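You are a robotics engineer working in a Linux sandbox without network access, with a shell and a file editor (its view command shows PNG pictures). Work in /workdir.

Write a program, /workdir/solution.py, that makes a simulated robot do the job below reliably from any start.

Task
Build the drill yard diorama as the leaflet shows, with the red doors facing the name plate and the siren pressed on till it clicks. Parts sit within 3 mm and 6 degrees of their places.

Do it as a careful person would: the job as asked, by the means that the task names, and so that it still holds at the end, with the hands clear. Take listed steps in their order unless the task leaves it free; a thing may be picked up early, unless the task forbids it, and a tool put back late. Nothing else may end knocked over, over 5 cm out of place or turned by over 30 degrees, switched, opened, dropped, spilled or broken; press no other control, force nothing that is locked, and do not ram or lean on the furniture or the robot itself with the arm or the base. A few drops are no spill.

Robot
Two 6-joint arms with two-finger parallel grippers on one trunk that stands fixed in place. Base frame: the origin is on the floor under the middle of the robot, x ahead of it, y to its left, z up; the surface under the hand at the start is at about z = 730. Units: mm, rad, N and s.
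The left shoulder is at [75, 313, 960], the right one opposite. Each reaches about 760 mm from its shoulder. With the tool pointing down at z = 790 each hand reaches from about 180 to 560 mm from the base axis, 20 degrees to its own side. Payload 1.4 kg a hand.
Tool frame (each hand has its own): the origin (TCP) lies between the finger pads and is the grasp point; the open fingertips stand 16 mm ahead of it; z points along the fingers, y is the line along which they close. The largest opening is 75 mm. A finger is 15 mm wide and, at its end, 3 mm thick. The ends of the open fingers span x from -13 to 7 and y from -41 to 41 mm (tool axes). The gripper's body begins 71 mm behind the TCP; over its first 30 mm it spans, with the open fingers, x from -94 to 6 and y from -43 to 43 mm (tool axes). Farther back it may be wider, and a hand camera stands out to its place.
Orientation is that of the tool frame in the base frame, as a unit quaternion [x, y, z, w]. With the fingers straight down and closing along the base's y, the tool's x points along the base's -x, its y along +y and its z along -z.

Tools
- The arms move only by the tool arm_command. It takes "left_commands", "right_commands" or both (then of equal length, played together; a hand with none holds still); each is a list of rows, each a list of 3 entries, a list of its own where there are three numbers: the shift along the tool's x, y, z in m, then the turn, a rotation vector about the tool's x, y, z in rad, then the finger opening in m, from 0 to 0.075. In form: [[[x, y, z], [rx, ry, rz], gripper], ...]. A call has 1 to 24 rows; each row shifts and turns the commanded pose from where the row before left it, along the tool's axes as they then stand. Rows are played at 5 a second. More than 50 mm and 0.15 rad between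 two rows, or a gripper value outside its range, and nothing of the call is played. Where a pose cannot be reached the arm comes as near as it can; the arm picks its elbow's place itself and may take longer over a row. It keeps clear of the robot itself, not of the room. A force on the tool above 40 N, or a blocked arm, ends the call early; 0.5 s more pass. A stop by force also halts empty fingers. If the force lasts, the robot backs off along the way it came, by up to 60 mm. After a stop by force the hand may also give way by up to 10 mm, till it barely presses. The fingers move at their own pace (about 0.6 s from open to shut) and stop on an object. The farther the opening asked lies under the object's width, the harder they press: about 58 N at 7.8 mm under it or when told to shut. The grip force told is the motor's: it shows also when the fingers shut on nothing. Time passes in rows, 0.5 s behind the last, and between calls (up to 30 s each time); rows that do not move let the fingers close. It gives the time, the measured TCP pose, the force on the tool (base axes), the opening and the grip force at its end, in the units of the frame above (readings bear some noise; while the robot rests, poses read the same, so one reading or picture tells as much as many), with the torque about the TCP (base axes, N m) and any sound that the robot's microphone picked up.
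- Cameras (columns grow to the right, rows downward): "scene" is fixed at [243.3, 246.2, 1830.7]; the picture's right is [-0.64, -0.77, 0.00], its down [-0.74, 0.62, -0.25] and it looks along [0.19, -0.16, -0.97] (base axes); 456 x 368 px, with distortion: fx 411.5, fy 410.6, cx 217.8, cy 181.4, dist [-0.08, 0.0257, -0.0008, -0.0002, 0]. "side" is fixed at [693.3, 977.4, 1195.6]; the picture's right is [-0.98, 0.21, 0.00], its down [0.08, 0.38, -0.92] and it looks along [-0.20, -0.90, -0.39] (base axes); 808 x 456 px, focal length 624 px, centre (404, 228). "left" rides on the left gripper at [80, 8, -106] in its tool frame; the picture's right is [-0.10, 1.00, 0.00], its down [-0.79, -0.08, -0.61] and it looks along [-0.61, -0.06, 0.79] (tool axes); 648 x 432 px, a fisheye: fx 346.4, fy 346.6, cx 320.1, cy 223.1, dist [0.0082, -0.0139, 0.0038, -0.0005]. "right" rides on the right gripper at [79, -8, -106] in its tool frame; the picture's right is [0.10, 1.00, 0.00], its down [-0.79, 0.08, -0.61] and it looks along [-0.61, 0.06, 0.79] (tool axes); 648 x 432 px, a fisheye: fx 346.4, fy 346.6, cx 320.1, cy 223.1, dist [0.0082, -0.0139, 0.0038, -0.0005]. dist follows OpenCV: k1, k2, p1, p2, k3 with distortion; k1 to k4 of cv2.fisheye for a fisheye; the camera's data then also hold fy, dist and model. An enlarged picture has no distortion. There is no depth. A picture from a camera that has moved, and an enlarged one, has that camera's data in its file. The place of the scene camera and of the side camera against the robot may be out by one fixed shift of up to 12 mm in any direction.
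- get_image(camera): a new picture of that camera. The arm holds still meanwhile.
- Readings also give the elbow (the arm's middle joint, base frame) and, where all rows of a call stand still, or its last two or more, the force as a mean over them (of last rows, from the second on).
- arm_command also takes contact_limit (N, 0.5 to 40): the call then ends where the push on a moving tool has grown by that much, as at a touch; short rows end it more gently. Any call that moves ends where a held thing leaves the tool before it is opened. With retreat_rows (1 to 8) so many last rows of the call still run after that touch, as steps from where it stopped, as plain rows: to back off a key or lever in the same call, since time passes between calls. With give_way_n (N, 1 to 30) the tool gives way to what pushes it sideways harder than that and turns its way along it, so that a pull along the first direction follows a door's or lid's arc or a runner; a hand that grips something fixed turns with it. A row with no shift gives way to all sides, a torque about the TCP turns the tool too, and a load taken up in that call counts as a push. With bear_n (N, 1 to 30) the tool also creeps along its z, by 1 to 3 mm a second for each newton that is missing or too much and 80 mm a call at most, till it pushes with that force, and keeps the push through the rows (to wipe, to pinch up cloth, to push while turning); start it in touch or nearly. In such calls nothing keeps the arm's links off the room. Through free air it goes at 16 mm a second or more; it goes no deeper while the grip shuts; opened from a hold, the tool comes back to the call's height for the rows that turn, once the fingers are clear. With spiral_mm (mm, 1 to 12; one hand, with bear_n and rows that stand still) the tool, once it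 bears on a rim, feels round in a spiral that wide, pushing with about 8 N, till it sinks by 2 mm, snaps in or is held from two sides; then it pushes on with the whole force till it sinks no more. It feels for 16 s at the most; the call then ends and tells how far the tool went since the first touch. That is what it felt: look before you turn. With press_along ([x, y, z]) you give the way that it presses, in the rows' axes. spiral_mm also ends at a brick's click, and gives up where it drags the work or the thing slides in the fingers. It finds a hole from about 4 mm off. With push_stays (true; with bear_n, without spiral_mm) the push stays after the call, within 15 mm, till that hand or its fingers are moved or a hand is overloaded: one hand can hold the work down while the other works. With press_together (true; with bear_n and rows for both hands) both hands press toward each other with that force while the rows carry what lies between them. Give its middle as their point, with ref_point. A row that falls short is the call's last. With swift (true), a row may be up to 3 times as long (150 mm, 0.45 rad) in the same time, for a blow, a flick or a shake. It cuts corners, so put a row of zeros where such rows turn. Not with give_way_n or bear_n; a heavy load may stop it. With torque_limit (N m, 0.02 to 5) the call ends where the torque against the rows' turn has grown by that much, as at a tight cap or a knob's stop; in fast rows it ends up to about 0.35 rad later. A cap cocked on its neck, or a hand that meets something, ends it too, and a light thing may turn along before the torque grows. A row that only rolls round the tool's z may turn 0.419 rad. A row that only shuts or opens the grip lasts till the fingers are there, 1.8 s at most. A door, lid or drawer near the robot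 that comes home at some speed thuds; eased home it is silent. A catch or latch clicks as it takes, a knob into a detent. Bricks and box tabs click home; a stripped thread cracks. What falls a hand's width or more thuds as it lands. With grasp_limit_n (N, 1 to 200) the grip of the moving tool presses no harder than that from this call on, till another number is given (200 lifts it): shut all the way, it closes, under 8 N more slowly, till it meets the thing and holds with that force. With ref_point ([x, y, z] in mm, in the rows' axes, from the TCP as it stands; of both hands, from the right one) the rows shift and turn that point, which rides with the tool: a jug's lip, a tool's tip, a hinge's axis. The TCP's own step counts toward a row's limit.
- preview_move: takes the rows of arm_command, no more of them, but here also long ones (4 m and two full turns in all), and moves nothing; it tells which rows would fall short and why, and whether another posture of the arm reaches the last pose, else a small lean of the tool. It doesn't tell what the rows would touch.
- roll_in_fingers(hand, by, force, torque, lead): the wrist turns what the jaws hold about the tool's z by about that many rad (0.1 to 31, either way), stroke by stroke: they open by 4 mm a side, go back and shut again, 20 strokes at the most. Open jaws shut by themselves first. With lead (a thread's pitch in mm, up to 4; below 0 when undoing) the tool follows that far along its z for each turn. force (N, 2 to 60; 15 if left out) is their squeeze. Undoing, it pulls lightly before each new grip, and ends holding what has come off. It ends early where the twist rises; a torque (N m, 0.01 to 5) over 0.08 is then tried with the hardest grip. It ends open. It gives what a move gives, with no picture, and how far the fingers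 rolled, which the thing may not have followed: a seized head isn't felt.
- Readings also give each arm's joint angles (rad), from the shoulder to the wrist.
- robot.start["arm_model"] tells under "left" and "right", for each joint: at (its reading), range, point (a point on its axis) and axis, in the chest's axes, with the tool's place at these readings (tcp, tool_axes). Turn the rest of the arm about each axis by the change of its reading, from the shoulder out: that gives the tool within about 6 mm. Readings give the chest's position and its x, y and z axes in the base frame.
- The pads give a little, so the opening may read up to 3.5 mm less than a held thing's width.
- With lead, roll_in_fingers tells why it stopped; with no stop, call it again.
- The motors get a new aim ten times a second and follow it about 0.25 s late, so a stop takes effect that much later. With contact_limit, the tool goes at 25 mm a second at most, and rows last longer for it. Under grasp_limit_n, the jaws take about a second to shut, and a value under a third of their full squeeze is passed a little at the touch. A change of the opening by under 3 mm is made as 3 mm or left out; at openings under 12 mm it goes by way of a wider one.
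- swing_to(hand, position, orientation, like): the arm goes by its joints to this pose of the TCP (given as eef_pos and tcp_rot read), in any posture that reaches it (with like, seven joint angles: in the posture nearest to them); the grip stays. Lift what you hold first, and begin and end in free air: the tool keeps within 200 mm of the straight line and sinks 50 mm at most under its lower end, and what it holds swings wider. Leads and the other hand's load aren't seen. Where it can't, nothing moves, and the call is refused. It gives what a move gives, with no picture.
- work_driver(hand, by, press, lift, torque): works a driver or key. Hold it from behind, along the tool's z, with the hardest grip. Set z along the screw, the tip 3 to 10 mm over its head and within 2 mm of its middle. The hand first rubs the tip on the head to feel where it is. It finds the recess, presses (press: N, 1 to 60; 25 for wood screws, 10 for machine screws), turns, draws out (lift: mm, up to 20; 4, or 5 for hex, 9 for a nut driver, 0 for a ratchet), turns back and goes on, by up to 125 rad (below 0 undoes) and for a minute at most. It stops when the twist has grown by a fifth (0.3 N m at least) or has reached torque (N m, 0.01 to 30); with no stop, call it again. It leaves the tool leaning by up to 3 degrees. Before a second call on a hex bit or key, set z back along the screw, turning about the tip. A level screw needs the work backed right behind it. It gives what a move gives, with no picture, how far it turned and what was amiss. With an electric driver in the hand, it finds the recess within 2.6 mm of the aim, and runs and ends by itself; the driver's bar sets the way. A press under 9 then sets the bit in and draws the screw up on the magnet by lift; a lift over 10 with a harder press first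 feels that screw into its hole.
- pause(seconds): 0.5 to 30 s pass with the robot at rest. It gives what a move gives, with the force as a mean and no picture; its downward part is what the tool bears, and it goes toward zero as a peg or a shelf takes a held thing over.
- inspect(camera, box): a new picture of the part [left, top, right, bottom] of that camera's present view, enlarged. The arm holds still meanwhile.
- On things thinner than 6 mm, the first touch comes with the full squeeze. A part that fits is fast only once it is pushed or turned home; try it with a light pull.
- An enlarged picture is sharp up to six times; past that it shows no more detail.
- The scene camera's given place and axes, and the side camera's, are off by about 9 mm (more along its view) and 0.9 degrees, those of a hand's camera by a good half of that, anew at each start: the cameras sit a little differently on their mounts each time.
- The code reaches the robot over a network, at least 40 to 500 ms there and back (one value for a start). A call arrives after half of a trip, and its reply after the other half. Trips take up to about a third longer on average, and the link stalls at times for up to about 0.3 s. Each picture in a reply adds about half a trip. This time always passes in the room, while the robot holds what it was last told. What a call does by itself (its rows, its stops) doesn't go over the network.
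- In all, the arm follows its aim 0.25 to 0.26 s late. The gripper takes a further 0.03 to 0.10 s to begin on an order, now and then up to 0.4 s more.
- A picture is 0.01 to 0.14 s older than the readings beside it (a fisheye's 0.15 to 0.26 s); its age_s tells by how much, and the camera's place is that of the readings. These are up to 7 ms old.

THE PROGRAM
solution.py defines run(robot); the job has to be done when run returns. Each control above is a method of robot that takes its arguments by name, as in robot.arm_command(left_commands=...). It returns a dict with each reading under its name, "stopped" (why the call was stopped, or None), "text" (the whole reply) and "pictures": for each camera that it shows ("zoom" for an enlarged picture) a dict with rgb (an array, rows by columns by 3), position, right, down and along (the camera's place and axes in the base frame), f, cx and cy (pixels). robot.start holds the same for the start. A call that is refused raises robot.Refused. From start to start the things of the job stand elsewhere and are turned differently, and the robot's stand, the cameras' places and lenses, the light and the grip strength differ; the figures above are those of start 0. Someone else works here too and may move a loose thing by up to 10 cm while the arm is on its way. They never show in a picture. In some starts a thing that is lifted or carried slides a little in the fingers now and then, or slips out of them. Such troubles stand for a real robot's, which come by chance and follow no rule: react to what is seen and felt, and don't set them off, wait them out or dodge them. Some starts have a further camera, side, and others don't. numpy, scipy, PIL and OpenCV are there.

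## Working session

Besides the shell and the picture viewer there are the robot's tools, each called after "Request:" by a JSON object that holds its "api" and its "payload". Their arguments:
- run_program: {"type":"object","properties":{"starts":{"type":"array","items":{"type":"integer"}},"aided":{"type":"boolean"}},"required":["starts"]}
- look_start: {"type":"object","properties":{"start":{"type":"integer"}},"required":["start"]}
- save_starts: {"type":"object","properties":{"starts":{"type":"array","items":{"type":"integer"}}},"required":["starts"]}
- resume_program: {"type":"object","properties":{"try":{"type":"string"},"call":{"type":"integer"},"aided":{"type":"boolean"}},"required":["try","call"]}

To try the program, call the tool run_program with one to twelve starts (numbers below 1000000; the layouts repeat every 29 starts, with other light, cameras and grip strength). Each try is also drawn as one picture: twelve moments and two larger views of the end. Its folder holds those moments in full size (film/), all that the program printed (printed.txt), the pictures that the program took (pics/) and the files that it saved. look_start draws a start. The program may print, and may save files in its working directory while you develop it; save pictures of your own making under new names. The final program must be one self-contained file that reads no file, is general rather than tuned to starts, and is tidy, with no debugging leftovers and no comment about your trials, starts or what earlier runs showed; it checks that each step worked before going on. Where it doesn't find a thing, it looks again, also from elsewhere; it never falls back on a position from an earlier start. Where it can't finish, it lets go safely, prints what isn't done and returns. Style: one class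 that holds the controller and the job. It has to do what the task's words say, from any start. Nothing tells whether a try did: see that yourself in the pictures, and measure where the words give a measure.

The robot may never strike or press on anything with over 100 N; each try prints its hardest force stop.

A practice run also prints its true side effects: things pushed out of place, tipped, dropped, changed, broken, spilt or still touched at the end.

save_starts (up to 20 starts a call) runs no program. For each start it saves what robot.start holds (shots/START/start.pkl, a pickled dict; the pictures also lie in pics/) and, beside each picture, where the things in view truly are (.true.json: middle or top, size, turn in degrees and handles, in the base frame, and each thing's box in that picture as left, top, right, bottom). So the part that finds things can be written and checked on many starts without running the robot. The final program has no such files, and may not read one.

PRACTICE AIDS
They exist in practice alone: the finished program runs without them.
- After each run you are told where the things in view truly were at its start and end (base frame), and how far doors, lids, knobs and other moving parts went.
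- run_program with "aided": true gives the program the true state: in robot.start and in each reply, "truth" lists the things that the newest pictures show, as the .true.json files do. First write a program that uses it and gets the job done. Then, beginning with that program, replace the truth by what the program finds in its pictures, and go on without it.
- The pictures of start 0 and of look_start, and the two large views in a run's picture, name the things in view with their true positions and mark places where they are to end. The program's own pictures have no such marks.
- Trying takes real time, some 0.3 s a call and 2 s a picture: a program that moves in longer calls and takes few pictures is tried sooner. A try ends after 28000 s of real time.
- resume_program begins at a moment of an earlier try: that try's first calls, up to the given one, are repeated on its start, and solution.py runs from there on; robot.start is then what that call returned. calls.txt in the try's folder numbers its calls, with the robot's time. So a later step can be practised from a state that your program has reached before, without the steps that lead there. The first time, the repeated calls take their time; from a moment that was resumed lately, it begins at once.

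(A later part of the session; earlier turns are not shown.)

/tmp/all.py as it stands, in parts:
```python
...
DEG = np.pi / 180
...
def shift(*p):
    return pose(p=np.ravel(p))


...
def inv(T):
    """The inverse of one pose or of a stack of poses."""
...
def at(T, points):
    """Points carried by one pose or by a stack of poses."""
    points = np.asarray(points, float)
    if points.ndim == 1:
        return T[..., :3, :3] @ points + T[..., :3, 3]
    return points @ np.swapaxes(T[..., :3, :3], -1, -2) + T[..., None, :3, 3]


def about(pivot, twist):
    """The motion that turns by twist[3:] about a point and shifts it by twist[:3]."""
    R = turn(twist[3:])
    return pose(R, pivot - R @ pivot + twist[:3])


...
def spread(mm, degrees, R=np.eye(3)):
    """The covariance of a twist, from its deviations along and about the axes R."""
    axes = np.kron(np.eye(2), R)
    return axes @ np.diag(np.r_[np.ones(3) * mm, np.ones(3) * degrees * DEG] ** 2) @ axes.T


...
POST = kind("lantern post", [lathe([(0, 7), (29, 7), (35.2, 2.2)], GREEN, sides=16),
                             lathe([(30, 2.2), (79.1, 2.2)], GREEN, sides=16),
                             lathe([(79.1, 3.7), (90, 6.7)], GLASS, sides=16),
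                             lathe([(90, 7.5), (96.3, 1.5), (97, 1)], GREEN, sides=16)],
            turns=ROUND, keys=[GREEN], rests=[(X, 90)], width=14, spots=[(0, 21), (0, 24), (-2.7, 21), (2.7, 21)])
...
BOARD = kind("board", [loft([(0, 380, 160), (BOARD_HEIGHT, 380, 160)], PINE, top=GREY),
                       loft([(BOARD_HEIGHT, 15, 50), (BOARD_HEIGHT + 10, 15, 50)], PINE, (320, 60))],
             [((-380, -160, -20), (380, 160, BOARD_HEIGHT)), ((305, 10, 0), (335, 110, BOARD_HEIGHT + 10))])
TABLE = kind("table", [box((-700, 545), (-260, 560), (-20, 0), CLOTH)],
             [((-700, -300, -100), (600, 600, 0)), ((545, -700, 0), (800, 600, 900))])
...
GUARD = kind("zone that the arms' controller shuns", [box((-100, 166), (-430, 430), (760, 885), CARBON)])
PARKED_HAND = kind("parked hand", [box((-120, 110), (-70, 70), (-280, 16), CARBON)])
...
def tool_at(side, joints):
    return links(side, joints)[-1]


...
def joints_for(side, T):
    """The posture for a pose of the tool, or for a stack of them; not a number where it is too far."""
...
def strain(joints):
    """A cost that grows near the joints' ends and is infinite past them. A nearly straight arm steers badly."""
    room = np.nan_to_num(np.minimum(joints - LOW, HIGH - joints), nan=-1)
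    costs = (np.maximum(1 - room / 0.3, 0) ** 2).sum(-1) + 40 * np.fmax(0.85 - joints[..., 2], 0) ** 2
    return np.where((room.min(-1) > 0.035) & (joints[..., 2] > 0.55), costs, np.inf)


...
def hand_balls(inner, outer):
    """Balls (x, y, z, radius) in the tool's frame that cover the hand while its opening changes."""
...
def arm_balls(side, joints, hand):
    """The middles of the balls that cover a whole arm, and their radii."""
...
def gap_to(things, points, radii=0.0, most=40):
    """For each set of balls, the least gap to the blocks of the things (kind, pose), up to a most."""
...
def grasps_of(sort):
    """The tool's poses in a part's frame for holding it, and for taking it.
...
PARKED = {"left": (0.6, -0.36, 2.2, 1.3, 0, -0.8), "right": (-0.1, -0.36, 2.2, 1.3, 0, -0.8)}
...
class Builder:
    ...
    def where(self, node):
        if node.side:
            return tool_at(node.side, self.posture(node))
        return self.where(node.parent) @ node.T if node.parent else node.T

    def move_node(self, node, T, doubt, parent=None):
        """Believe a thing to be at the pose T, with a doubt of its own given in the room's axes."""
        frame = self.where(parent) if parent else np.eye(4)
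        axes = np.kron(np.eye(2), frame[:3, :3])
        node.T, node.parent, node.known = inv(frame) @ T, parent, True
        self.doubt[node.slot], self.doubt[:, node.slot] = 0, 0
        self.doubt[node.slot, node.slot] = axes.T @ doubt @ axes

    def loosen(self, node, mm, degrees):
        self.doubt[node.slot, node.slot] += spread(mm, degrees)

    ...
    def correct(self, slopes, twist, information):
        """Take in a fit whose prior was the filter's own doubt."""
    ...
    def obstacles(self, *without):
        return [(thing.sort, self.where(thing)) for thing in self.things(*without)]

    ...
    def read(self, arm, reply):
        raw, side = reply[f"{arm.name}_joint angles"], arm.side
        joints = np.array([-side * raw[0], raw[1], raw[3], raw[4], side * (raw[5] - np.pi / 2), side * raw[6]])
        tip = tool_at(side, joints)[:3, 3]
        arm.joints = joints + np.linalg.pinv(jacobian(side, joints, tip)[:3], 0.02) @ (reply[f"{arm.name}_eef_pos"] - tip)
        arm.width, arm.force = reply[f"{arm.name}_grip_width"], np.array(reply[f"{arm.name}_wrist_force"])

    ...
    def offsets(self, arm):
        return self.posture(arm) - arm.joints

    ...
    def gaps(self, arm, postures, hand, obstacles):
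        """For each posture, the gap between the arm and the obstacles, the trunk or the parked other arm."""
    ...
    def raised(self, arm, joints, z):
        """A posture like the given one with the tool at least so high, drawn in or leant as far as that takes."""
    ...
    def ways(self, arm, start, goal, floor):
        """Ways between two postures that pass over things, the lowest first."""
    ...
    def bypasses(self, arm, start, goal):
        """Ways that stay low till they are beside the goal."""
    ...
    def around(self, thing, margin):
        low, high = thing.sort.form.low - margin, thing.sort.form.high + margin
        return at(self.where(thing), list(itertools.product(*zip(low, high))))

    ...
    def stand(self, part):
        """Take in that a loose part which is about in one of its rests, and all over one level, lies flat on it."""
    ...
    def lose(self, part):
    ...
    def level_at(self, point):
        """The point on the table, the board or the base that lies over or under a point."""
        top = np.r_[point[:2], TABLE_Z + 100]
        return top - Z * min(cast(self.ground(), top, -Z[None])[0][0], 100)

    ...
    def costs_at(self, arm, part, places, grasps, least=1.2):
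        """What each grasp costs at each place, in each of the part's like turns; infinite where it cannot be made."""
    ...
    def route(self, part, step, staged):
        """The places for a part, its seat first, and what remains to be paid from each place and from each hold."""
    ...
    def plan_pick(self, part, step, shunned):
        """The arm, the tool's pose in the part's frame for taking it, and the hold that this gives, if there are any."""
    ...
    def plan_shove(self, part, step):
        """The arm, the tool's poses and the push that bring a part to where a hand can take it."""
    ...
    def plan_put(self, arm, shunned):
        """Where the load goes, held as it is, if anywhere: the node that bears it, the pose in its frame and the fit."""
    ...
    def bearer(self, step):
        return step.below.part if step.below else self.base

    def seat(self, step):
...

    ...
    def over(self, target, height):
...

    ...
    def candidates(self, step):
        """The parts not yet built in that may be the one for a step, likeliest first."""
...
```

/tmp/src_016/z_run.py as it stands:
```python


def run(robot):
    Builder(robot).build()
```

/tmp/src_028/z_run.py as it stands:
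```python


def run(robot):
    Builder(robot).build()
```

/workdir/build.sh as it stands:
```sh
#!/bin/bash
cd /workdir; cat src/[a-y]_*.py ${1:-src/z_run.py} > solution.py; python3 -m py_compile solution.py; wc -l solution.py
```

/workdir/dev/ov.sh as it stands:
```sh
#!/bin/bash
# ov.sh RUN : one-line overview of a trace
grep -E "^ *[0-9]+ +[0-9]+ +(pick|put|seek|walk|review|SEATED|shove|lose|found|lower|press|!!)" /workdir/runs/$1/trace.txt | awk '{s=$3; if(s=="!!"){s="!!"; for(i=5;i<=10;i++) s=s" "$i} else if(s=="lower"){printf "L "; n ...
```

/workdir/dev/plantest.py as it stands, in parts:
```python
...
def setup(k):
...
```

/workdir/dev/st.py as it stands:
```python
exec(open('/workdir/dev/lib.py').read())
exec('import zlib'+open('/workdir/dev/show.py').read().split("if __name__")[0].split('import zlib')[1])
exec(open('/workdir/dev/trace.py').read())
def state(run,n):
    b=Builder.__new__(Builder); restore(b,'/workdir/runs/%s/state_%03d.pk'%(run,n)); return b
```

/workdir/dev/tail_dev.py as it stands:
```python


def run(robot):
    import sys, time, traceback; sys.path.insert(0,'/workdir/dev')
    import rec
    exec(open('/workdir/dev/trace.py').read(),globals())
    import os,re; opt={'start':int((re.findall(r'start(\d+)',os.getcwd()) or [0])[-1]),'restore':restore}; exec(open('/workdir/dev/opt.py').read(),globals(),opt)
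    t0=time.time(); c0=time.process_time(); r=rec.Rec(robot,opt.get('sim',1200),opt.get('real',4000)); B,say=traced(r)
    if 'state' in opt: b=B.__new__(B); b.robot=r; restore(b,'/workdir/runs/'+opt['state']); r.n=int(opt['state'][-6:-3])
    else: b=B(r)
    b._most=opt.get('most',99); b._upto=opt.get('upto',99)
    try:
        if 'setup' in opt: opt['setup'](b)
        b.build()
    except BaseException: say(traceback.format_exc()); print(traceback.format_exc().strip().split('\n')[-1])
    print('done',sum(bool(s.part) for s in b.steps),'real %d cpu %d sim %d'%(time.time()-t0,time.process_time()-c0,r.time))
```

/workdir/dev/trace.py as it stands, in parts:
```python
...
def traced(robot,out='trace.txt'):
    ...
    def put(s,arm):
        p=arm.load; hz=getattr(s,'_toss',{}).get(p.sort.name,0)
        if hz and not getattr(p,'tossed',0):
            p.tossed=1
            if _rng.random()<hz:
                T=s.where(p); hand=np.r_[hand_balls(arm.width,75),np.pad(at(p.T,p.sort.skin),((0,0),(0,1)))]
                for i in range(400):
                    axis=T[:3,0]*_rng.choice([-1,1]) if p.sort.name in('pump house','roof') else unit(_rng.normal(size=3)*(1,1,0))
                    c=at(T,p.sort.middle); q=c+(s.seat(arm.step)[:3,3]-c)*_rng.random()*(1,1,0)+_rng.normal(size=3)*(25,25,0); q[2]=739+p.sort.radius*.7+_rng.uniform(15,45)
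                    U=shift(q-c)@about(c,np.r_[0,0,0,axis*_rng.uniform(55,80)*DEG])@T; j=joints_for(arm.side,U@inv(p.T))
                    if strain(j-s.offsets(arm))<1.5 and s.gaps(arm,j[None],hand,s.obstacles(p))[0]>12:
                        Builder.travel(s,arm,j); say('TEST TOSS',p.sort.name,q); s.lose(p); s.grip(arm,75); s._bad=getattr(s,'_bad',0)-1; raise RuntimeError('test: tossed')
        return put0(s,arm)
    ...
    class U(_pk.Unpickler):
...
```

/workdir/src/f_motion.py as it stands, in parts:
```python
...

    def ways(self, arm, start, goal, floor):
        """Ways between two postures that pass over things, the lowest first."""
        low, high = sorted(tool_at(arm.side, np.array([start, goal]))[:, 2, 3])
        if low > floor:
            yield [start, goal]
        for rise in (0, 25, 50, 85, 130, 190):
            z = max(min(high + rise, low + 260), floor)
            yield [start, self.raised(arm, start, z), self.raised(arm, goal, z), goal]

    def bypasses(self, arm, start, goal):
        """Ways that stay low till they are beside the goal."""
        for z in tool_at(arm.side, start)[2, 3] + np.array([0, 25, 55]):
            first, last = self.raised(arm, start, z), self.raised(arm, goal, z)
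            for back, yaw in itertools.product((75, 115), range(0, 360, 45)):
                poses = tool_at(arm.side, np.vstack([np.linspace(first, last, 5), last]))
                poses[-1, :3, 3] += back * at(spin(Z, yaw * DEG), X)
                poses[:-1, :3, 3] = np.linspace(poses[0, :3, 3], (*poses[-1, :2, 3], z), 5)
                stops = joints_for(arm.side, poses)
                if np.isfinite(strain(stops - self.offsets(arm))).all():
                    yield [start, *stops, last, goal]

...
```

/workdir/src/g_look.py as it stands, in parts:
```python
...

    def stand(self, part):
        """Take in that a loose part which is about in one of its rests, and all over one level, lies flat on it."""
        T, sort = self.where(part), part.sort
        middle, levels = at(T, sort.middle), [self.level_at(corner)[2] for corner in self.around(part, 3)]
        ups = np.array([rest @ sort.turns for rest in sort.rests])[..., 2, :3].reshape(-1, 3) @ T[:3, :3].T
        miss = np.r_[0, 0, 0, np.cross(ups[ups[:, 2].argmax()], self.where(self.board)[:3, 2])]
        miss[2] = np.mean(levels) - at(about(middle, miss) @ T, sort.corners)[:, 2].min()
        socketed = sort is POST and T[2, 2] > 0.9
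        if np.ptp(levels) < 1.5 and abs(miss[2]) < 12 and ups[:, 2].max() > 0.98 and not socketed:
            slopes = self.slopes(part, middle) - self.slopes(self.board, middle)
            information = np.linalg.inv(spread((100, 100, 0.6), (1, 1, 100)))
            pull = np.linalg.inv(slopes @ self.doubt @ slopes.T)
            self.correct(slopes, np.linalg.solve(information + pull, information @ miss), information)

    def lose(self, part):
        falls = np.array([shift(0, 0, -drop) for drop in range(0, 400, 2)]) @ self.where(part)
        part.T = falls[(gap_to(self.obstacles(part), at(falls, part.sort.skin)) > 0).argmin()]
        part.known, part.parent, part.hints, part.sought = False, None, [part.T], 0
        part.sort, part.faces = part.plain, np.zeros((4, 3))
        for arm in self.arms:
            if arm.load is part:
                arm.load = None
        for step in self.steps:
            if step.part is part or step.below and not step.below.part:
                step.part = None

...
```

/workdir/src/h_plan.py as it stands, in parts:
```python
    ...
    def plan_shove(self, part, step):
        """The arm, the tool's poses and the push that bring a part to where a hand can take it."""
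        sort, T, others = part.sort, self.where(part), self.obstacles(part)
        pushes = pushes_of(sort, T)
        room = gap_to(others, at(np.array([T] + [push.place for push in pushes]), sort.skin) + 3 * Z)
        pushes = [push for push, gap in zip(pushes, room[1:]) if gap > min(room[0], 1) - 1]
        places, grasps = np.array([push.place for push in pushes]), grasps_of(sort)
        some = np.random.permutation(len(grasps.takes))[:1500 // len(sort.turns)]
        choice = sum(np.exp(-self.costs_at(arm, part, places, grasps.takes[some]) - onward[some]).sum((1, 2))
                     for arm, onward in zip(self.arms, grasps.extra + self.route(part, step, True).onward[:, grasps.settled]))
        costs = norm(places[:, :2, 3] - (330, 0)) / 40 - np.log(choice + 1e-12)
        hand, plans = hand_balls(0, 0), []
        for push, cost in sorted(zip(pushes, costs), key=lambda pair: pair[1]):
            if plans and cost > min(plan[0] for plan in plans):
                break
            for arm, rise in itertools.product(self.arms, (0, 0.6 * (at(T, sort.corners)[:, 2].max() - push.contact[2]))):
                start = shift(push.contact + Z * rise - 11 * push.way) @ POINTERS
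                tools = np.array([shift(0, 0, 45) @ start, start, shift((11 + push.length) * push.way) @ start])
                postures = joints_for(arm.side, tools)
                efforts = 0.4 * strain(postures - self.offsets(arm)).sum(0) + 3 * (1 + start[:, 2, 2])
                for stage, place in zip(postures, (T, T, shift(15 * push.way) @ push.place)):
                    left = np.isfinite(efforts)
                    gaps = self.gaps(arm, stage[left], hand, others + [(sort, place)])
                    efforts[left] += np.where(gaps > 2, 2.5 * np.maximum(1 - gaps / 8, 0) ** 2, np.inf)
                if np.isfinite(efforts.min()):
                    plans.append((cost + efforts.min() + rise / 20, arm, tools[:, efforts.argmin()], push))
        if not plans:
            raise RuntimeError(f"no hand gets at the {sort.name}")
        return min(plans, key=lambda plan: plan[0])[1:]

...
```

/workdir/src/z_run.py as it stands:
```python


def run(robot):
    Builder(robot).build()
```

```bash
cd /workdir; cat > /tmp/q.py <<'E'
exec(open('/workdir/dev/plantest.py').read().split("if __name__")[0])
def probe(k,j):
    b=setup(k)
    for p,st in list(zip(b.parts,b.steps))[:j]: p.sort=st.sort; b.move_node(p,b.seat(st),spread(1,1),b.bearer(st)); st.part=p
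    p,st=b.parts[j],b.steps[j]; arm,take,hold=b.plan_pick(p,st,[]); T=b.where(p)
    arm.joints=joints_for(arm.side,shift(0,0,24)@T@take); arm.width=p.sort.width
    p.parent=arm; p.T=inv(hold); arm.load=p; arm.step=st; t=b.plan_put(arm,[]); goal=joints_for(arm.side,b.over(t,t.depth+16)@hold)
    A,B=tool_at(arm.side,np.array([arm.joints,goal])); print(k,p.sort.name,arm.name,'from',A[:3,3].astype(int),arm.joints,'to',B[:3,3].astype(int),goal,'z',A[:3,2],'x',A[:3,0])
    hand=np.r_[hand_balls(arm.width,arm.width),np.pad(at(p.T,p.sort.skin),((0,0),(0,1)))]; obs=b.obstacles(p)
    PH=(PARKED_HAND,tool_at(-arm.side,np.array(PARKED['right' if arm.side>0 else 'left']))); print('parked at',PH[1][:3,3],PH[1][:3,2])
    for stops in b.ways(arm,arm.joints,goal,730):
        path=np.vstack([np.linspace(a,c,int(np.abs(c-a).max()/0.025)+2) for a,c in zip(stops,stops[1:])]); g=b.gaps(arm,path,hand,obs); i=g.argmin()
        pts,r=arm_balls(arm.side,path[i:i+1],hand); who=min([(gap_to([o],pts,r)[0],o[0].name) for o in obs+[(GUARD,np.eye(4)),PH]])
        print('  ',tool_at(arm.side,stops[1])[:3,3].astype(int),'gap %.0f at'%g[i],tool_at(arm.side,path[i])[:3,3].astype(int),who[1][:10],'%.0f'%who[0])
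for k,j in ((10,7),(16,7),(23,7)): probe(k,j)
E
python3 /tmp/q.py
```

```text
10 siren left from [ 237 -170  775] [-1.12  1.17  0.84  1.2  -0.52 -1.69] to [436 127 971] [-0.32  0.54  1.17  1.4  -0.52 -1.5 ] z [-0.47 -0.17 -0.87] x [ 0.81  0.3  -0.5 ]
parked at [ 211.27 -283.46  959.41] [ 0. -0. -1.]
   [436 127 971] gap 3 at [432  85 951] roof deck 4
   [ 229 -152  971] gap -40 at [ 238 -172  860] parked han -36
   [ 237 -170  996] gap -41 at [ 243 -182  866] parked han -36
   [ 237 -170 1021] gap -41 at [ 244 -184  869] parked han -37
   [ 237 -170 1035] gap -42 at [ 244 -185  867] parked han -37
   [ 237 -170 1035] gap -42 at [ 244 -185  867] parked han -37
   [ 237 -170 1035] gap -42 at [ 244 -185  867] parked han -37
16 siren left from [ 260 -141  785] [-1.14  0.96  1.18  0.87 -0.22 -1.02] to [430 175 972] [-0.33  0.39  1.37  1.13  0.08  0.32] z [-0.15 -0.21 -0.97] x [ 0.55  0.79 -0.26]
parked at [ 211.27 -283.46  959.41] [ 0. -0. -1.]
   [430 175 972] gap 3 at [426 131 952] roof deck 4
   [ 260 -141  972] gap -30 at [ 264 -149  866] parked han -26
   [ 260 -141  997] gap -31 at [ 265 -152  865] parked han -26
   [ 260 -141 1022] gap -32 at [ 267 -156  872] parked han -28
   [ 252 -122 1045] gap -31 at [ 265 -152  873] parked han -27
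   [ 252 -122 1045] gap -31 at [ 265 -152  873] parked han -27
   [ 252 -122 1045] gap -31 at [ 265 -152  873] parked han -27
23 siren left from [ 252 -119  787] [-1.14  0.95  1.19  0.87  0.01  0.11] to [435 125 973] [-0.45  0.64  0.99  1.39 -0.04 -0.33] z [ 0.07 -0.11 -0.99] x [-0.51  0.85 -0.13]
parked at [ 211.27 -283.46  959.41] [ 0. -0. -1.]
   [435 125 973] gap 3 at [425  82 948] roof deck 3
   [ 252 -119  973] gap 4 at [ 256 -128  854] parked han 8
   [ 252 -119  998] gap 3 at [ 257 -131  861] parked han 7
   [ 243 -101 1023] gap 4 at [ 256 -127  863] parked han 8
   [ 243 -101 1047] gap 2 at [ 257 -131  860] parked han 7
   [ 243 -101 1047] gap 2 at [ 257 -131  860] parked han 7
   [ 243 -101 1047] gap 2 at [ 257 -131  860] parked han 7
```

```bash
cd /workdir; cat > /tmp/e1.py <<'E'
import sys; sys.path.insert(0,'/workdir/dev'); from ed import *
cut('f_motion','    def ways(self','    def bypasses(self','''    def ways(self, arm, start, goal, floor):
        """Ways between two postures that pass over things: level ones from the lowest on, then sloping ones."""
        heights = tool_at(arm.side, np.array([start, goal]))[:, 2, 3]
        if heights.min() > floor:
            yield [start, goal]
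        level = [np.full(2, min(heights.max() + rise, heights.min() + 260)) for rise in (0, 25, 50, 85, 130, 190)]
        for first, last in np.maximum(level + [heights + rises for rises in itertools.product((25, 55, 90), repeat=2)], floor):
            yield [start, self.raised(arm, start, first), self.raised(arm, goal, last), goal]

''')
E
python3 /tmp/e1.py; cd dev;  (python3 heights.py 0 1 2 3 4 5 6 7 8 13 14 16 17 18 > /tmp/h1.txt 2>&1 & python3 heights.py 9 10 11 12 15 19 20 21 22 23 24 25 26 27 28 > /tmp/h2.txt 2>&1; wait); grep -h "n .* mean" /tmp/h2.txt; grep -h "|" /tmp/h1.txt /tmp/h2.txt | awk -F'|' '{for(i=2;i<=NF;i++) if($i~/\[|arm|hand/) print $1,$i}'
```

```text
water butt     n 15 mean  50 max  54 len  537 cpu 0.4 high-len   0 gap 28
pump house     n 18 mean  87 max 122 len  533 cpu 0.7 high-len 119 gap 23
roof           n 15 mean  92 max 124 len  443 cpu 0.5 high-len  90 gap 27
ground storey  n 16 mean  52 max  57 len  453 cpu 0.4 high-len   0 gap 28
window storey  n 30 mean 106 max 157 len  555 cpu 0.5 high-len 241 gap 31
roof deck      n 15 mean 146 max 247 len  674 cpu 0.5 high-len 431 gap 32
siren          n 16 mean 148 max 241 len  519 cpu 0.4 high-len 330 gap 27
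lantern post   n 30 mean  82 max 106 len  611 cpu 0.6 high-len 208 gap 26
1   po [roof deck 15 at [357 211 841] planned 9 ends [12  9]] l74/576/g10 
2   po [roof deck 15 at [357 211 841] planned 9 ends [12  9]] l74/576/g10 
16   si [base 40 at [ 274 -125  816] planned 3 ends [ 6 15]] l176/715/g11 
16   po [roof deck 15 at [357 211 841] planned 9 ends [12  9]] l74/576/g10 
17   po [roof deck 17 at [410 163 842] planned 8 ends [12  8]] r74/683/g13 
18   po [roof deck 15 at [357 211 841] planned 9 ends [12  9]] l74/576/g10 
9   po [roof deck 15 at [357 211 841] planned 9 ends [12  9]] l74/576/g10 
10   ho [water but 15 at [451   6 842] planned 13 ends [21 12]] r78/274/g13 
10   si [roof deck 3 at [432  83 950] planned 3 ends [ 8 15]] l118/425/g2 
11   si [base 14 at [320  37 786] planned 9 ends [ 9 15]] l92/595/g13 
21   si [zone that 20 at [ 257 -184  791] planned 8 ends [ 7 15]] r31/772/g14 l171/616/g35 
21   po [roof deck 19 at [405 154 841] planned 8 ends [12  8]] r137/677/g14 
27   po [roof deck 15 at [357 211 841] planned 9 ends [12  9]] l74/576/g10 
```

```bash
cd /workdir; sed -i 's/itertools.product((25, 55, 90), repeat=2)/itertools.product((0, 30, 70), repeat=2)/' src/f_motion.py; cd dev; python3 heights.py 10 16 21 | grep "|" | awk -F'|' '{for(i=2;i<=NF;i++) if($i~/^si/) print $1,$i}'; grep -E "^ *4[89][0-9]|^ *5[0-9][0-9]" ../runs/027_start173/trace.txt | cut -c1-160 | head -50
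```

```text
10   si l166/537/g15 
16   si l143/641/g26 
21   si r30/714/g32 l167/587/g26 
482   929   see right board 0.71/245 2.5mm 0.3d; lanter 0.56/101 1.6mm 1.7d
484   932   see right board 0.63/243 3.4mm 0.3d; lanter 0.43/207 1.0mm 0.6d
484   932     miss [-0.3  2.  -0.1] [-0.2  0.4  0.4] 1.7 step [ 0  0  0  0 11  7]
485   935     miss [ 0.1  1.3 -1.1] [-0.5  0.5  0.1] 1.3 step [  6   0   0   0 -11 -12]
486   938   grip 0 -> 13.3
488   939   see right 
489   939   see right 
489   939     load 0.30 [  7.2   0.6 -10.7] axis [ 29   1 -96] anchor [ 7.   0.  -8.9]
489   939  put right
489   939   plan_put right 
489   939     -> base [405.4  -7.8 740.8] tilt 16
490   943   TEST DROP lantern post row 5 of 37 at [ 524.7 -182.7  840.5]
491   945   lose lantern post
491   945   !! RuntimeError('test: the held thing left the tool in row 5')
491   945  withdraw left
491   945  withdraw right
492   946   grip 35 -> 35.1
493   948  seek lantern post
495   951   see right board 0.73/244 1.6mm 0.1d
495   951   found ('lantern post', [601, -190, 733], -0.13)
495   951  pick lantern post lantern post
495   951   plan_pick lantern post lantern post 
495   951   shove lantern post lantern post
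495   951    plan_shove lantern post lantern post
495   951      -> right [ 577.3 -150.6  733.3] [ 0.8 -0.5  0. ] 65 tilt 35 to [ 632.8 -231.9  733.3]
497   964    see right base 0.52/233 1.8mm 0.4d; lanter 0.59/218 2.0mm 5.6d; NO pump h 0.58/19 0.0mm 0.0d
501   975    grip 75 -> 74.7
502   975    lose lantern post
502   975    see right base 0.56/102 1.8mm 0.3d; NO lanter 0.11/161 19.9mm 4.9d
502   975    lose lantern post
502   975   !! RuntimeError('the lantern post is not where it was')
502   975  withdraw left
502   975  withdraw right
503   979  seek lantern post
505   982   see right base 0.44/226 2.5mm 0.3d; NO ground 0.38/20 0.0mm 0.0d
505   982   overview
513   989    see scene base 0.54/247 0.0mm 0.0d; board 0.59/238 0.1mm 0.0d; NO pump h 0.54/46 0.0mm 0.0d; NO window 0.25/175 0.1mm 0.1d; NO ground 0.33/142 0.1m
515   996   see right base 0.48/173 0.4mm 0.2d; NO roof 0.56/14 0.0mm 0.0d
517   999   see right board 0.68/243 2.8mm 0.2d
517   999   found ('lantern post', [764, -175, 737], 0.03)
517   999  pick lantern post lantern post
517   999   plan_pick lantern post lantern post 
517   999   shove lantern post lantern post
517   999    plan_shove lantern post lantern post
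517   999      -> right [ 752.  -127.3  737.3] [ 0.1 -1.   0. ] 20 tilt 48 to [ 768.5 -193.9  737.3]
519  1011    see right board 0.39/114 4.4mm 0.6d; lanter 0.37/26 3.1mm 7.3d
519  1011  pick lantern post lantern post
519  1011   plan_pick lantern post lantern post 
519  1011   shove lantern post lantern post
519  1011    plan_shove lantern post lantern post
```

```bash
cd /workdir; ls runs/027_start173/state_4[89]* runs/027_start174/state_4[3-5]*; cat > /tmp/q.py <<'E'
exec(open('/workdir/dev/st.py').read())
for run,n in (('027_start173',495),('027_start174',437),('027_start174',445)):
    b=state(run,n); st=next(s for s in b.steps if not s.part); p=b.candidates(st)[0]; T=b.where(p); print(run,'foot',T[:3,3],'axis',T[:3,2],'base',b.where(b.base)[:3,3],'leaf',b.leaflet.known and b.where(b.leaflet)[:3,3])
    G=grasps_of(POST); tools=(T@POST.turns[:,None]@G.takes).reshape(-1,4,4)
    for arm in b.arms:
        ok=np.isfinite(strain(joints_for(arm.side,tools)-b.offsets(arm)))&(tools[:,2,2]<.1); c=b.costs_at(arm,p,T[None],G.takes)[0]
        print('  ',arm.name,'reach',ok.sum(),'free',np.isfinite(c).sum(),'min',c.min())
        if ok.any():
            J=joints_for(arm.side,tools[ok]); pts,r=arm_balls(arm.side,J,hand_balls(14,34)); print('    ',[(o[0].name[:8],round(gap_to([o],pts,r).max(),1)) for o in b.obstacles(p) if gap_to([o],pts,r).min()<2])
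    r=b.route(p,st,True); print('  onward',np.isfinite(r.onward).sum(1),r.onward.min(1))
E
python3 /tmp/q.py
```

```text
runs/027_start173/state_495.pk
runs/027_start174/state_437.pk
runs/027_start174/state_445.pk
runs/027_start174/state_447.pk
runs/027_start174/state_448.pk
runs/027_start174/state_449.pk
runs/027_start174/state_450.pk
runs/027_start174/state_451.pk
runs/027_start174/state_452.pk
runs/027_start174/state_453.pk
runs/027_start174/state_454.pk
027_start173 foot [ 579.17 -146.91  739.71] axis [ 0.46 -0.88 -0.13] base [452.5   99.69 735.4 ] leaf [679.86 112.66 725.03]
   left reach 416 free 0 min inf
     [('board', np.float64(-8.0)), ('table', np.float64(1.0)), ('base', np.float64(38.4)), ('leaflet', np.float64(40.0)), ('water bu', np.float64(40.0)), ('pump hou', np.float64(40.0)), ('roof', np.float64(40.0))]
   right reach 662 free 0 min inf
     [('board', np.float64(-2.0)), ('table', np.float64(7.0)), ('base', np.float64(40.0)), ('water bu', np.float64(40.0)), ('pump hou', np.float64(40.0)), ('roof', np.float64(40.0))]
  onward [92 92] [1.36 1.36]
027_start174 foot [600.37  84.94 743.24] axis [ 0.99  0.01 -0.11] base [504.97 120.23 732.19] leaf [746.3  129.05 719.7 ]
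   left reach 599 free 0 min inf
     [('board', np.float64(7.4)), ('table', np.float64(16.4)), ('base', np.float64(32.3)), ('water bu', np.float64(40.0)), ('pump hou', np.float64(28.3)), ('roof', np.float64(40.0)), ('ground s', np.float64(40.0)), ('window s', np.float64(40.0)), ('window s', np.float64(40.0)), ('roof dec', np.float64(40.0)), ('siren', np.float64(40.0))]
   right reach 487 free 0 min inf
     [('board', np.float64(1.7)), ('table', np.float64(10.7)), ('base', np.float64(12.6)), ('water bu', np.float64(22.8)), ('pump hou', np.float64(19.6)), ('roof', np.float64(30.8)), ('ground s', np.float64(40.0)), ('window s', np.float64(40.0)), ('roof dec', np.float64(40.0))]
  onward [94 93] [2.52 3.53]
027_start174 foot [606.46  81.51 743.78] axis [ 0.98  0.01 -0.17] base [505.07 120.04 732.12] leaf [746.47 128.8  719.57]
   left reach 649 free 0 min inf
     [('board', np.float64(5.9)), ('table', np.float64(14.9)), ('base', np.float64(32.9)), ('leaflet', np.float64(40.0)), ('water bu', np.float64(40.0)), ('pump hou', np.float64(9.5)), ('roof', np.float64(23.5)), ('ground s', np.float64(40.0)), ('window s', np.float64(40.0)), ('window s', np.float64(40.0)), ('roof dec', np.float64(40.0)), ('siren', np.float64(40.0))]
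   right reach 519 free 0 min inf
     [('board', np.float64(1.7)), ('table', np.float64(10.7)), ('base', np.float64(12.6)), ('water bu', np.float64(17.2)), ('pump hou', np.float64(22.9)), ('roof', np.float64(27.7)), ('ground s', np.float64(40.0)), ('window s', np.float64(40.0)), ('window s', np.float64(40.0)), ('roof dec', np.float64(40.0))]
  onward [94 93] [2.52 3.53]
```

```bash
cd /workdir; cat > /tmp/e1.py <<'E'
import sys; sys.path.insert(0,'/workdir/dev'); from ed import *
cut('g_look','    def stand(self','    def lose(self','''    def stand(self, part):
        """Take in that a loose part cannot sink in and, if it is about in one of its rests on one level, lies flat."""
        T, sort = self.where(part), part.sort
        middle, levels = at(T, sort.middle), [self.level_at(corner)[2] for corner in self.around(part, 3)]
        ups = np.array([rest @ sort.turns for rest in sort.rests])[..., 2, :3].reshape(-1, 3) @ T[:3, :3].T
        flat, miss = np.ptp(levels) < 1.5 and ups[:, 2].max() > 0.98, np.zeros(6)
        if flat:
            miss[3:] = np.cross(ups[ups[:, 2].argmax()], self.where(self.board)[:3, 2])
            miss[2] = np.mean(levels) - at(about(middle, miss) @ T, sort.corners)[:, 2].min()
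        else:
            miss[2] = -gap_to([(kind, self.where(self.board)) for kind in (BOARD, TABLE)], at(T, sort.corners)[None], most=0)[0]
        socketed = sort is POST and T[2, 2] > 0.9
        if 0 < abs(miss[2]) < 12 and not socketed:
            slopes = self.slopes(part, middle) - self.slopes(self.board, middle)
            information = np.linalg.inv(spread((100, 100, 0.6), (1, 1, 100) if flat else 100))
            pull = np.linalg.inv(slopes @ self.doubt @ slopes.T)
            self.correct(slopes, np.linalg.solve(information + pull, information @ miss), information)

''')
sub('g_look',"[(kind, self.where(self.board)) for kind in (BOARD, TABLE)]","[(BOARD, board), (TABLE, board)]")
sub('g_look','''        T, sort = self.where(part), part.sort
        middle, levels''','''        T, sort, board = self.where(part), part.sort, self.where(self.board)
        middle, levels''')
sub('g_look',"self.where(self.board)[:3, 2])\n            miss[2] = np.mean","board[:3, 2])\n            miss[2] = np.mean")
sub('h_plan','''- np.log(choice + 1e-12)
''','''- np.log(choice + 1e-12)
        costs += sort.round * np.array([push.length for push in pushes]) / 15  # it may roll on
''')
E
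python3 /tmp/e1.py; cat > /tmp/q2.py <<'E'
exec(open('/workdir/dev/st.py').read())
for run,n in (('027_start173',495),('027_start174',437)):
    b=state(run,n); st=next(s for s in b.steps if not s.part); p=b.candidates(st)[0]; T=b.where(p); b.loosen(p,1,1); b.stand(p); U=b.where(p); print(T[:3,3],T[:3,2],'->',U[:3,3],U[:3,2])
    r=b.plan_pick(p,st,[]); print(r and (r[0].name,(U@r[1])[:3,2]))
    if not r:
        try: a,t,push=b.plan_shove(p,st); print(a.name,push.way,push.length)
        except RuntimeError as e: print(e)
E
python3 /tmp/q2.py
```

```text
[ 579.17 -146.91  739.71] [ 0.46 -0.88 -0.13] -> [ 578.01 -146.57  743.97] [ 0.46 -0.88 -0.12]
('right', array([ 0.2 ,  0.1 , -0.97]))
[600.37  84.94 743.24] [ 0.99  0.01 -0.11] -> [600.43  84.57 741.69] [ 1.    0.02 -0.06]
None
no hand gets at the lantern post
```

```bash
cd /workdir; python3 - <<'E'
s=open('/workdir/dev/trace.py').read()
s=s.replace("_rng.uniform(55,80)*DEG","_rng.uniform(*getattr(s,'_tilt',(55,80)))*DEG").replace("_rng.uniform(15,45)","_rng.uniform(15,45)+i/20").replace("for i in range(400):","for i in range(900):")
open('/workdir/dev/trace.py','w').write(s)
E
cat > dev/opt.py <<'E'
sim=1700; real=6000; most=12; upto=7
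def setup(b,start=start):
    b._tilt=(115,150)
    b._toss=[{'roof':1,'roof deck':1,'ground storey':1},{'roof':1,'roof deck':1,'pump house':1},{'roof':1,'window storey':.6,'roof deck':1},{'roof':1,'roof deck':1}][start%4]
E
./build.sh dev/tail_dev.py
```

```text
2044 solution.py
```

Request:
{"api": "run_program", "payload": {"starts": [176,181,182,187], "aided": true}}

```text
start 176: the program ran to its end; ended at 298 s after 199 calls; force stops 0; side effects: none; picture: runs/029_start176/film.png
truly, at the start (base frame, mm): tower ground storey middle [308.0, 311.0, 768.0], turned 69.0 degrees; tower window storey middle [590.0, 145.0, 765.0], turned -38.0 degrees; tower window storey middle [480.0, 456.0, 768.0], turned -14.0 degrees; tower roof deck middle [371.0, 424.0, 754.0], turned -84.0 degrees; model pump house middle [537.0, -135.0, 767.0], turned -95.0 degrees; pump house roof middle [417.0, -112.0, 752.0], turned -90.0 degrees; model water butt middle [290.0, -238.0, 758.0], turned 36.0 degrees; model lantern post middle [442.0, -217.0, 787.0], turned -90.0 degrees; model lantern post middle [502.0, -217.0, 787.0], turned -90.0 degrees; model siren middle [286.0, -8.0, 748.0], turned -131.0 degrees; diorama base middle [412.0, 103.0, 750.0], turned -90.0 degrees; diorama project board middle [412.0, 103.0, 739.0], turned -90.0 degrees; diorama leaflet middle [746.0, 32.0, 863.0], turned -95.0 degrees
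truly, at the end (base frame, mm): tower ground storey middle [436.0, 175.0, 782.0], turned -90.0 degrees; tower window storey middle [436.0, 175.0, 832.0], turned -90.0 degrees; tower window storey middle [437.0, 175.0, 882.0], turned -180.0 degrees; tower roof deck middle [437.0, 175.0, 918.0], turned -180.0 degrees; model pump house middle [438.0, 76.0, 781.0], turned -90.0 degrees; pump house roof middle [438.0, 76.0, 814.0], turned -90.0 degrees; model water butt middle [446.0, -1.0, 772.0], turned 157.0 degrees; model lantern post middle [442.0, -217.0, 787.0], turned -90.0 degrees; model lantern post middle [502.0, -217.0, 787.0], turned -90.0 degrees; model siren middle [286.0, -8.0, 748.0], turned -131.0 degrees; diorama base middle [412.0, 103.0, 750.0], turned -90.0 degrees; diorama project board middle [412.0, 103.0, 739.0], turned -90.0 degrees; diorama leaflet middle [746.0, 32.0, 863.0], turned -95.0 degrees
rec.Cap: upto
done 7 real 621 cpu 45 sim 297

start 181: the program ran to its end; ended at 316 s after 193 calls; force stops 0; side effects: none; picture: runs/029_start181/film.png
truly, at the start (base frame, mm): tower ground storey middle [387.0, 217.0, 768.0], turned 147.0 degrees; tower window storey middle [501.0, 391.0, 768.0], turned 156.0 degrees; tower window storey middle [601.0, 401.0, 768.0], turned 40.0 degrees; tower roof deck middle [409.0, 331.0, 754.0], turned 75.0 degrees; model pump house middle [659.0, -2.0, 767.0], turned -168.0 degrees; pump house roof middle [370.0, -27.0, 752.0], turned 173.0 degrees; model water butt middle [456.0, -316.0, 758.0], turned -107.0 degrees; model lantern post middle [542.0, -267.0, 787.0], turned -90.0 degrees; model lantern post middle [602.0, -267.0, 787.0], turned -90.0 degrees; model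 siren middle [403.0, -142.0, 748.0], turned -13.0 degrees; diorama base middle [512.0, 53.0, 750.0], turned -90.0 degrees; diorama project board middle [512.0, 53.0, 739.0], turned -90.0 degrees
truly, at the end (base frame, mm): tower ground storey middle [536.0, 125.0, 782.0], turned -90.0 degrees; tower window storey middle [535.0, 126.0, 832.0], turned 90.0 degrees; tower window storey middle [535.0, 126.0, 882.0], turned 0.0 degrees; tower roof deck middle [535.0, 126.0, 918.0], turned 90.0 degrees; model pump house middle [538.0, 25.0, 781.0], turned -90.0 degrees; pump house roof middle [538.0, 26.0, 814.0], turned -90.0 degrees; model water butt middle [546.0, -51.0, 772.0], turned -167.0 degrees; model lantern post middle [542.0, -267.0, 787.0], turned -90.0 degrees; model lantern post middle [602.0, -267.0, 787.0], turned -90.0 degrees; model siren middle [403.0, -142.0, 748.0], turned -13.0 degrees; diorama base middle [512.0, 53.0, 750.0], turned -90.0 degrees; diorama project board middle [512.0, 53.0, 739.0], turned -90.0 degrees; diorama leaflet middle [844.0, 135.0, 863.0], turned -84.0 degrees
rec.Cap: upto
done 7 real 623 cpu 44 sim 315

start 182: the program ran to its end; ended at 466 s after 243 calls; force stops 0; side effects: none; picture: runs/029_start182/film.png
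truly, at the start (base frame, mm): tower ground storey middle [333.0, 28.0, 768.0], turned 72.0 degrees; tower window storey middle [583.0, 344.0, 768.0], turned 89.0 degrees; tower window storey middle [435.0, 408.0, 765.0], turned 41.0 degrees; tower roof deck middle [333.0, 323.0, 754.0], turned -73.0 degrees; model pump house middle [616.0, -29.0, 767.0], turned -90.0 degrees; pump house roof middle [467.0, -212.0, 752.0], turned -90.0 degrees; model water butt middle [422.0, -408.0, 744.0], turned 6.0 degrees; model lantern post middle [492.0, -317.0, 787.0], turned -90.0 degrees; model lantern post middle [552.0, -317.0, 787.0], turned -90.0 degrees; model siren middle [323.0, -114.0, 748.0], turned 32.0 degrees; diorama base middle [462.0, 3.0, 750.0], turned -90.0 degrees; diorama project board middle [462.0, 3.0, 739.0], turned -90.0 degrees
truly, at the end (base frame, mm): tower ground storey middle [486.0, 75.0, 782.0], turned -90.0 degrees; tower window storey middle [486.0, 75.0, 832.0], turned -1.0 degrees; tower window storey middle [485.0, 76.0, 882.0], turned -1.0 degrees; tower roof deck middle [485.0, 76.0, 918.0], turned -91.0 degrees; model pump house middle [488.0, -25.0, 781.0], turned -90.0 degrees; pump house roof middle [487.0, -26.0, 814.0], turned 90.0 degrees; model water butt middle [496.0, -101.0, 772.0], turned 31.0 degrees; model lantern post middle [492.0, -317.0, 787.0], turned -90.0 degrees; model lantern post middle [552.0, -317.0, 787.0], turned -90.0 degrees; model siren middle [323.0, -114.0, 748.0], turned 32.0 degrees; diorama base middle [462.0, 3.0, 750.0], turned -90.0 degrees; diorama project board middle [462.0, 3.0, 739.0], turned -90.0 degrees; diorama leaflet middle [800.0, -53.0, 863.0], turned -103.0 degrees
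Setback: the right arm was stopped: stopped in row 5 (right hand): the held thing left the tool; the commanded pose is now the measured one
rec.Cap: upto
done 7 real 869 cpu 59 sim 464

start 187: the program ran to its end; ended at 479 s after 271 calls; force stops 0; side effects: none; picture: runs/029_start187/film.png
truly, at the start (base frame, mm): tower ground storey middle [336.0, 249.0, 768.0], turned 57.0 degrees; tower window storey middle [384.0, 447.0, 766.0], turned -138.0 degrees; tower window storey middle [519.0, 364.0, 768.0], turned -35.0 degrees; tower roof deck middle [362.0, 348.0, 754.0], turned -90.0 degrees; model pump house middle [464.0, -344.0, 765.0], turned 119.0 degrees; pump house roof middle [276.0, -177.0, 752.0], turned 147.0 degrees; model water butt middle [357.0, -356.0, 744.0], turned -11.0 degrees; model lantern post middle [442.0, -267.0, 787.0], turned -90.0 degrees; model lantern post middle [502.0, -267.0, 787.0], turned -90.0 degrees; model siren middle [316.0, -20.0, 748.0], turned -97.0 degrees; diorama base middle [412.0, 53.0, 750.0], turned -90.0 degrees; diorama project board middle [412.0, 53.0, 739.0], turned -90.0 degrees; diorama leaflet middle [738.0, 6.0, 863.0], turned -96.0 degrees
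truly, at the end (base frame, mm): tower ground storey middle [436.0, 125.0, 782.0], turned -91.0 degrees; tower window storey middle [437.0, 124.0, 882.0], turned 179.0 degrees; tower window storey middle [437.0, 125.0, 832.0], turned 179.0 degrees; tower roof deck middle [437.0, 124.0, 918.0], turned 89.0 degrees; model pump house middle [438.0, 25.0, 781.0], turned -90.0 degrees; pump house roof middle [437.0, 26.0, 814.0], turned -90.0 degrees; model water butt middle [446.0, -51.0, 772.0], turned 135.0 degrees; model lantern post middle [442.0, -267.0, 787.0], turned -90.0 degrees; model lantern post middle [502.0, -267.0, 787.0], turned -90.0 degrees; model siren middle [316.0, -20.0, 748.0], turned -97.0 degrees; diorama base middle [412.0, 53.0, 750.0], turned -90.0 degrees; diorama project board middle [412.0, 53.0, 739.0], turned -90.0 degrees; diorama leaflet middle [738.0, 6.0, 863.0], turned -96.0 degrees
Setback: the right arm was stopped: stopped in row 4 (right hand): the held thing left the tool; the commanded pose is now the measured one
Setback: the right arm was stopped: stopped in row 21 (right hand): the held thing left the tool; the commanded pose is now the measured one
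rec.Cap: upto
done 7 real 900 cpu 66 sim 478
```

```bash
cd /workdir; for s in 176 181 182 187; do echo "== $s"; dev/ov.sh 029_start$s | cut -c1-900; grep -c TOSS runs/029_start$s/trace.txt; done; grep -h "  F " runs/029*/trace.txt | awk '{print}' | cut -c1-140 | head -20
```

```text
== 176
0:seek_base  9:found ('water 24:pick water put33 L L OK@98 | 68:pick pump put75 L OK@130 | 89:pick roof put98 L OK@165 | 110:pick ground put117 L OK@198 | 130:pick window put138 L OK@227 | 152:pick window put161 L OK@265 | 178:pick roof put185 L OK@297 | 
0
== 181
0:seek_base  11:found ('water 25:pick water put35 L OK@89 | 52:pick pump put60 L OK@130 | 78:pick roof put86 L OK@173 | 101:pick ground put111 L OK@218 | 131:pick window put139 L OK@255 | 155:pick window put163 L OK@284 | 173:pick roof put181 L OK@316 | 
0
== 182
0:seek_base  12:found ('water 25:pick water put35 L 49:pick water put58 L OK@151 | 81:pick pump put90 91:lose pump 91:!! right arm was stopped: stopped in 93:seek pump 95:found ('pump 95:walk_round pump 99:pick pump put108 L OK@243 | 122:pick roof put131 L OK@289 | 146:pick ground put157 L OK@341 | 172:pick window put181 L OK@381 | 195:pick window put202 L OK@422 | 218:pick roof put227 L OK@465 | 
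0
== 187
0:seek_base  12:found ('water 26:pick water put35 L 49:pick water put61 L OK@146 | 82:pick pump put92 L OK@193 | 107:pick roof 114:lose roof 114:!! right arm was stopped: stopped in 116:seek roof 118:found ('roof', 118:pick roof put132 133:lose roof 133:!! right arm was stopped: stopped in 135:seek roof 147:found ('roof', 147:pick roof put157 L OK@317 | 173:pick ground put181 L OK@356 | 197:pick window put206 L OK@399 | 224:pick window put233 L OK@439 | 249:pick roof put256 L OK@478 | 
0
 46    79      F [0.6 2.5 5.6] [445.7  -0.3 790.8]
173   260      F [ 1.2 -1.5  5.1] [432.6 180.8 886.3]
 42    94      F [-1.8 -0.8  4.9] [ 364.8 -256.9  762.8]
141   283      F [1.9 2.5 4.7] [484.3 -49.2 820. ]
213   415      F [ 1.6 -1.4  4.7] [486.1  69.4 891.3]
236   455      F [ 1.4 -0.1  5.5] [482.2  70.8 928.6]
168   311      F [ 2.3 -2.4  3.8] [437.3  28.5 813.1]
192   351      F [-1.8  2.7  4.2] [435.  127.8 786.3]
```

```bash
cd /workdir; cat > dev/opt.py <<'E'
sim=1100; real=3000; most=6; upto=3; state='027_start170/state_166.pk'
def setup(b):
    for p in b.parts: p.sought=0
E
./build.sh dev/tail_dev.py
```

```text
2044 solution.py
```

Request:
{"api": "resume_program", "payload": {"try": "027_start170", "call": 166}}

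```text
start 170: the program ran to its end; ended at 448 s after 59 calls; force stops 0; side effects: none; picture: runs/030_start170/film.png
truly, at the start (base frame, mm): tower ground storey middle [333.0, 312.0, 768.0], turned 25.0 degrees; tower window storey middle [634.0, 278.0, 766.0], turned -125.0 degrees; tower window storey middle [473.0, 303.0, 768.0], turned 151.0 degrees; tower roof deck middle [355.0, 471.0, 754.0], turned 63.0 degrees; model pump house middle [440.0, -296.0, 764.0], turned -158.0 degrees; pump house roof middle [464.0, -95.0, 752.0], turned 84.0 degrees; model water butt middle [399.0, -160.0, 758.0], turned 85.0 degrees; model lantern post middle [492.0, -217.0, 787.0], turned -90.0 degrees; model lantern post middle [552.0, -217.0, 787.0], turned -90.0 degrees; model siren middle [349.0, -103.0, 748.0], turned 115.0 degrees; diorama base middle [462.0, 103.0, 750.0], turned -90.0 degrees; diorama project board middle [462.0, 103.0, 739.0], turned -90.0 degrees
truly, at the end (base frame, mm): tower ground storey middle [333.0, 312.0, 768.0], turned 25.0 degrees; tower window storey middle [634.0, 278.0, 766.0], turned -125.0 degrees; tower window storey middle [473.0, 303.0, 768.0], turned 151.0 degrees; tower roof deck middle [355.0, 471.0, 754.0], turned 63.0 degrees; model pump house middle [488.0, 76.0, 781.0], turned -90.0 degrees; pump house roof middle [489.0, 76.0, 814.0], turned 90.0 degrees; model water butt middle [496.0, -1.0, 772.0], turned -2.0 degrees; model lantern post middle [492.0, -217.0, 787.0], turned -90.0 degrees; model lantern post middle [552.0, -217.0, 787.0], turned -90.0 degrees; model siren middle [349.0, -103.0, 748.0], turned 115.0 degrees; diorama base middle [462.0, 103.0, 750.0], turned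 -90.0 degrees; diorama project board middle [462.0, 103.0, 739.0], turned -90.0 degrees; diorama leaflet middle [778.0, 4.0, 863.0], turned -90.0 degrees
Setback: the right arm was stopped: stopped in row 1 (right hand): the held thing left the tool; the commanded pose is now the measured one
rec.Cap: upto
done 3 real 200 cpu 23 sim 446
```

```bash
cd /workdir; grep -v "see \|withdraw\|miss" runs/030_start170/trace.txt | cut -c1-150 | head -60
```

```text
166   333  seek roof
168   335   overview
177   344    found ('roof', [443, -114, 748], -0.86)
177   344  pick roof roof
177   344   plan_pick roof roof 
177   344     -> right at [ 437.9 -110.   759.7] pinch [0.  0.  6.5] tilt 37 askew
184   369   grip 0 -> 56.2
186   371     load 0.44 [ 5.1 -3.2 18.5] axis [ 56 -41  73] anchor [ 5.5  0.  19.1]
186   371  put right
186   371   plan_put right 
186   371     -> board [ 390.4 -189.9  785.3] tilt 53
189   385     load 0.22 [ 5.  -3.4 18.1] axis [ 55 -41  73] anchor [ 5.  -3.2 18.2]
189   385   aim right 
191   388      load 0.23 [ 5.1 -3.3 18.1] axis [ 55 -41  73] anchor [ 5.  -3.2 18.2]
191   388   lower right 
192   389    lose roof
192   389   !! RuntimeError('the right arm was stopped: stopped in row 1 (right hand): the held thing left the tool; the commanded pose is now the mea
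193   391   grip 55.1 -> 55.1
194   393  seek roof
196   396   found ('roof', [390, -168, 786], 0.03)
196   396  pick roof roof
196   396   plan_pick roof roof 
196   396     -> left at [ 402.8 -172.3  785.7] pinch [0. 0. 5.] tilt 43 
205   418   grip 0 -> 57.9
207   420     load 0.30 [5.7 0.1 8. ] axis [ 73   0 -69] anchor [6.8 0.  8.8]
207   420  put left
207   420   plan_put left 
207   420     -> pump house [479.1  61.6 797.3] tilt 46
209   427     load 0.40 [5.1 0.1 8.2] axis [ 71  -1 -70] anchor [5.7 0.1 8. ]
209   427   aim left 
211   429      load 0.40 [5.3 0.1 8.1] axis [ 72  -1 -70] anchor [5.7 0.1 8. ]
213   431      load 0.40 [5.3 0.1 8.1] axis [ 72  -1 -70] anchor [5.7 0.1 8. ]
215   434      load 0.40 [5.  0.  8.2] axis [ 71   0 -70] anchor [5.7 0.1 8. ]
217   436      load 0.40 [5.  0.  8.3] axis [ 71   0 -70] anchor [5.7 0.1 8. ]
217   436   lower left 
219   438      load 0.39 [5.1 0.  8.2] axis [ 71   0 -70] anchor [5.7 0.1 8. ]
219   438      misfit [-0.6  0.6  6.7] 1.0d
221   441      load 0.38 [5.3 0.1 8.1] axis [ 71   0 -70] anchor [5.7 0.1 8. ]
221   441      misfit [ 0.7 -0.1  0.4] 0.8d
221   441   release left pump house
223   445    grip 75 -> 74.8
225   447    misfit [ 0.4 -0.9 -1.1] 1.1d
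225   447  SEATED roof
225   447  Traceback (most recent call last):
  File "solution.py", line 2042, in run
    b.build()
    ~~~~~~~^^
  File "solution.py", line 2019, in build
    if not self.attempt(self.proceed):
           ~~~~~~~~~~~~^^^^^^^^^^^^^^
  File "<string>", line 97, in attempt
  File "solution.py", line 2007, in attempt
    action(*arguments)
    ~~~~~~^^^^^^^^^^^^
  File "solution.py", line 2000, in proceed
    self.advance(step)
    ~~~~~~~~~~~~^^^^^^
  File "<string>", line 114, in advance
rec.Cap: upto
```

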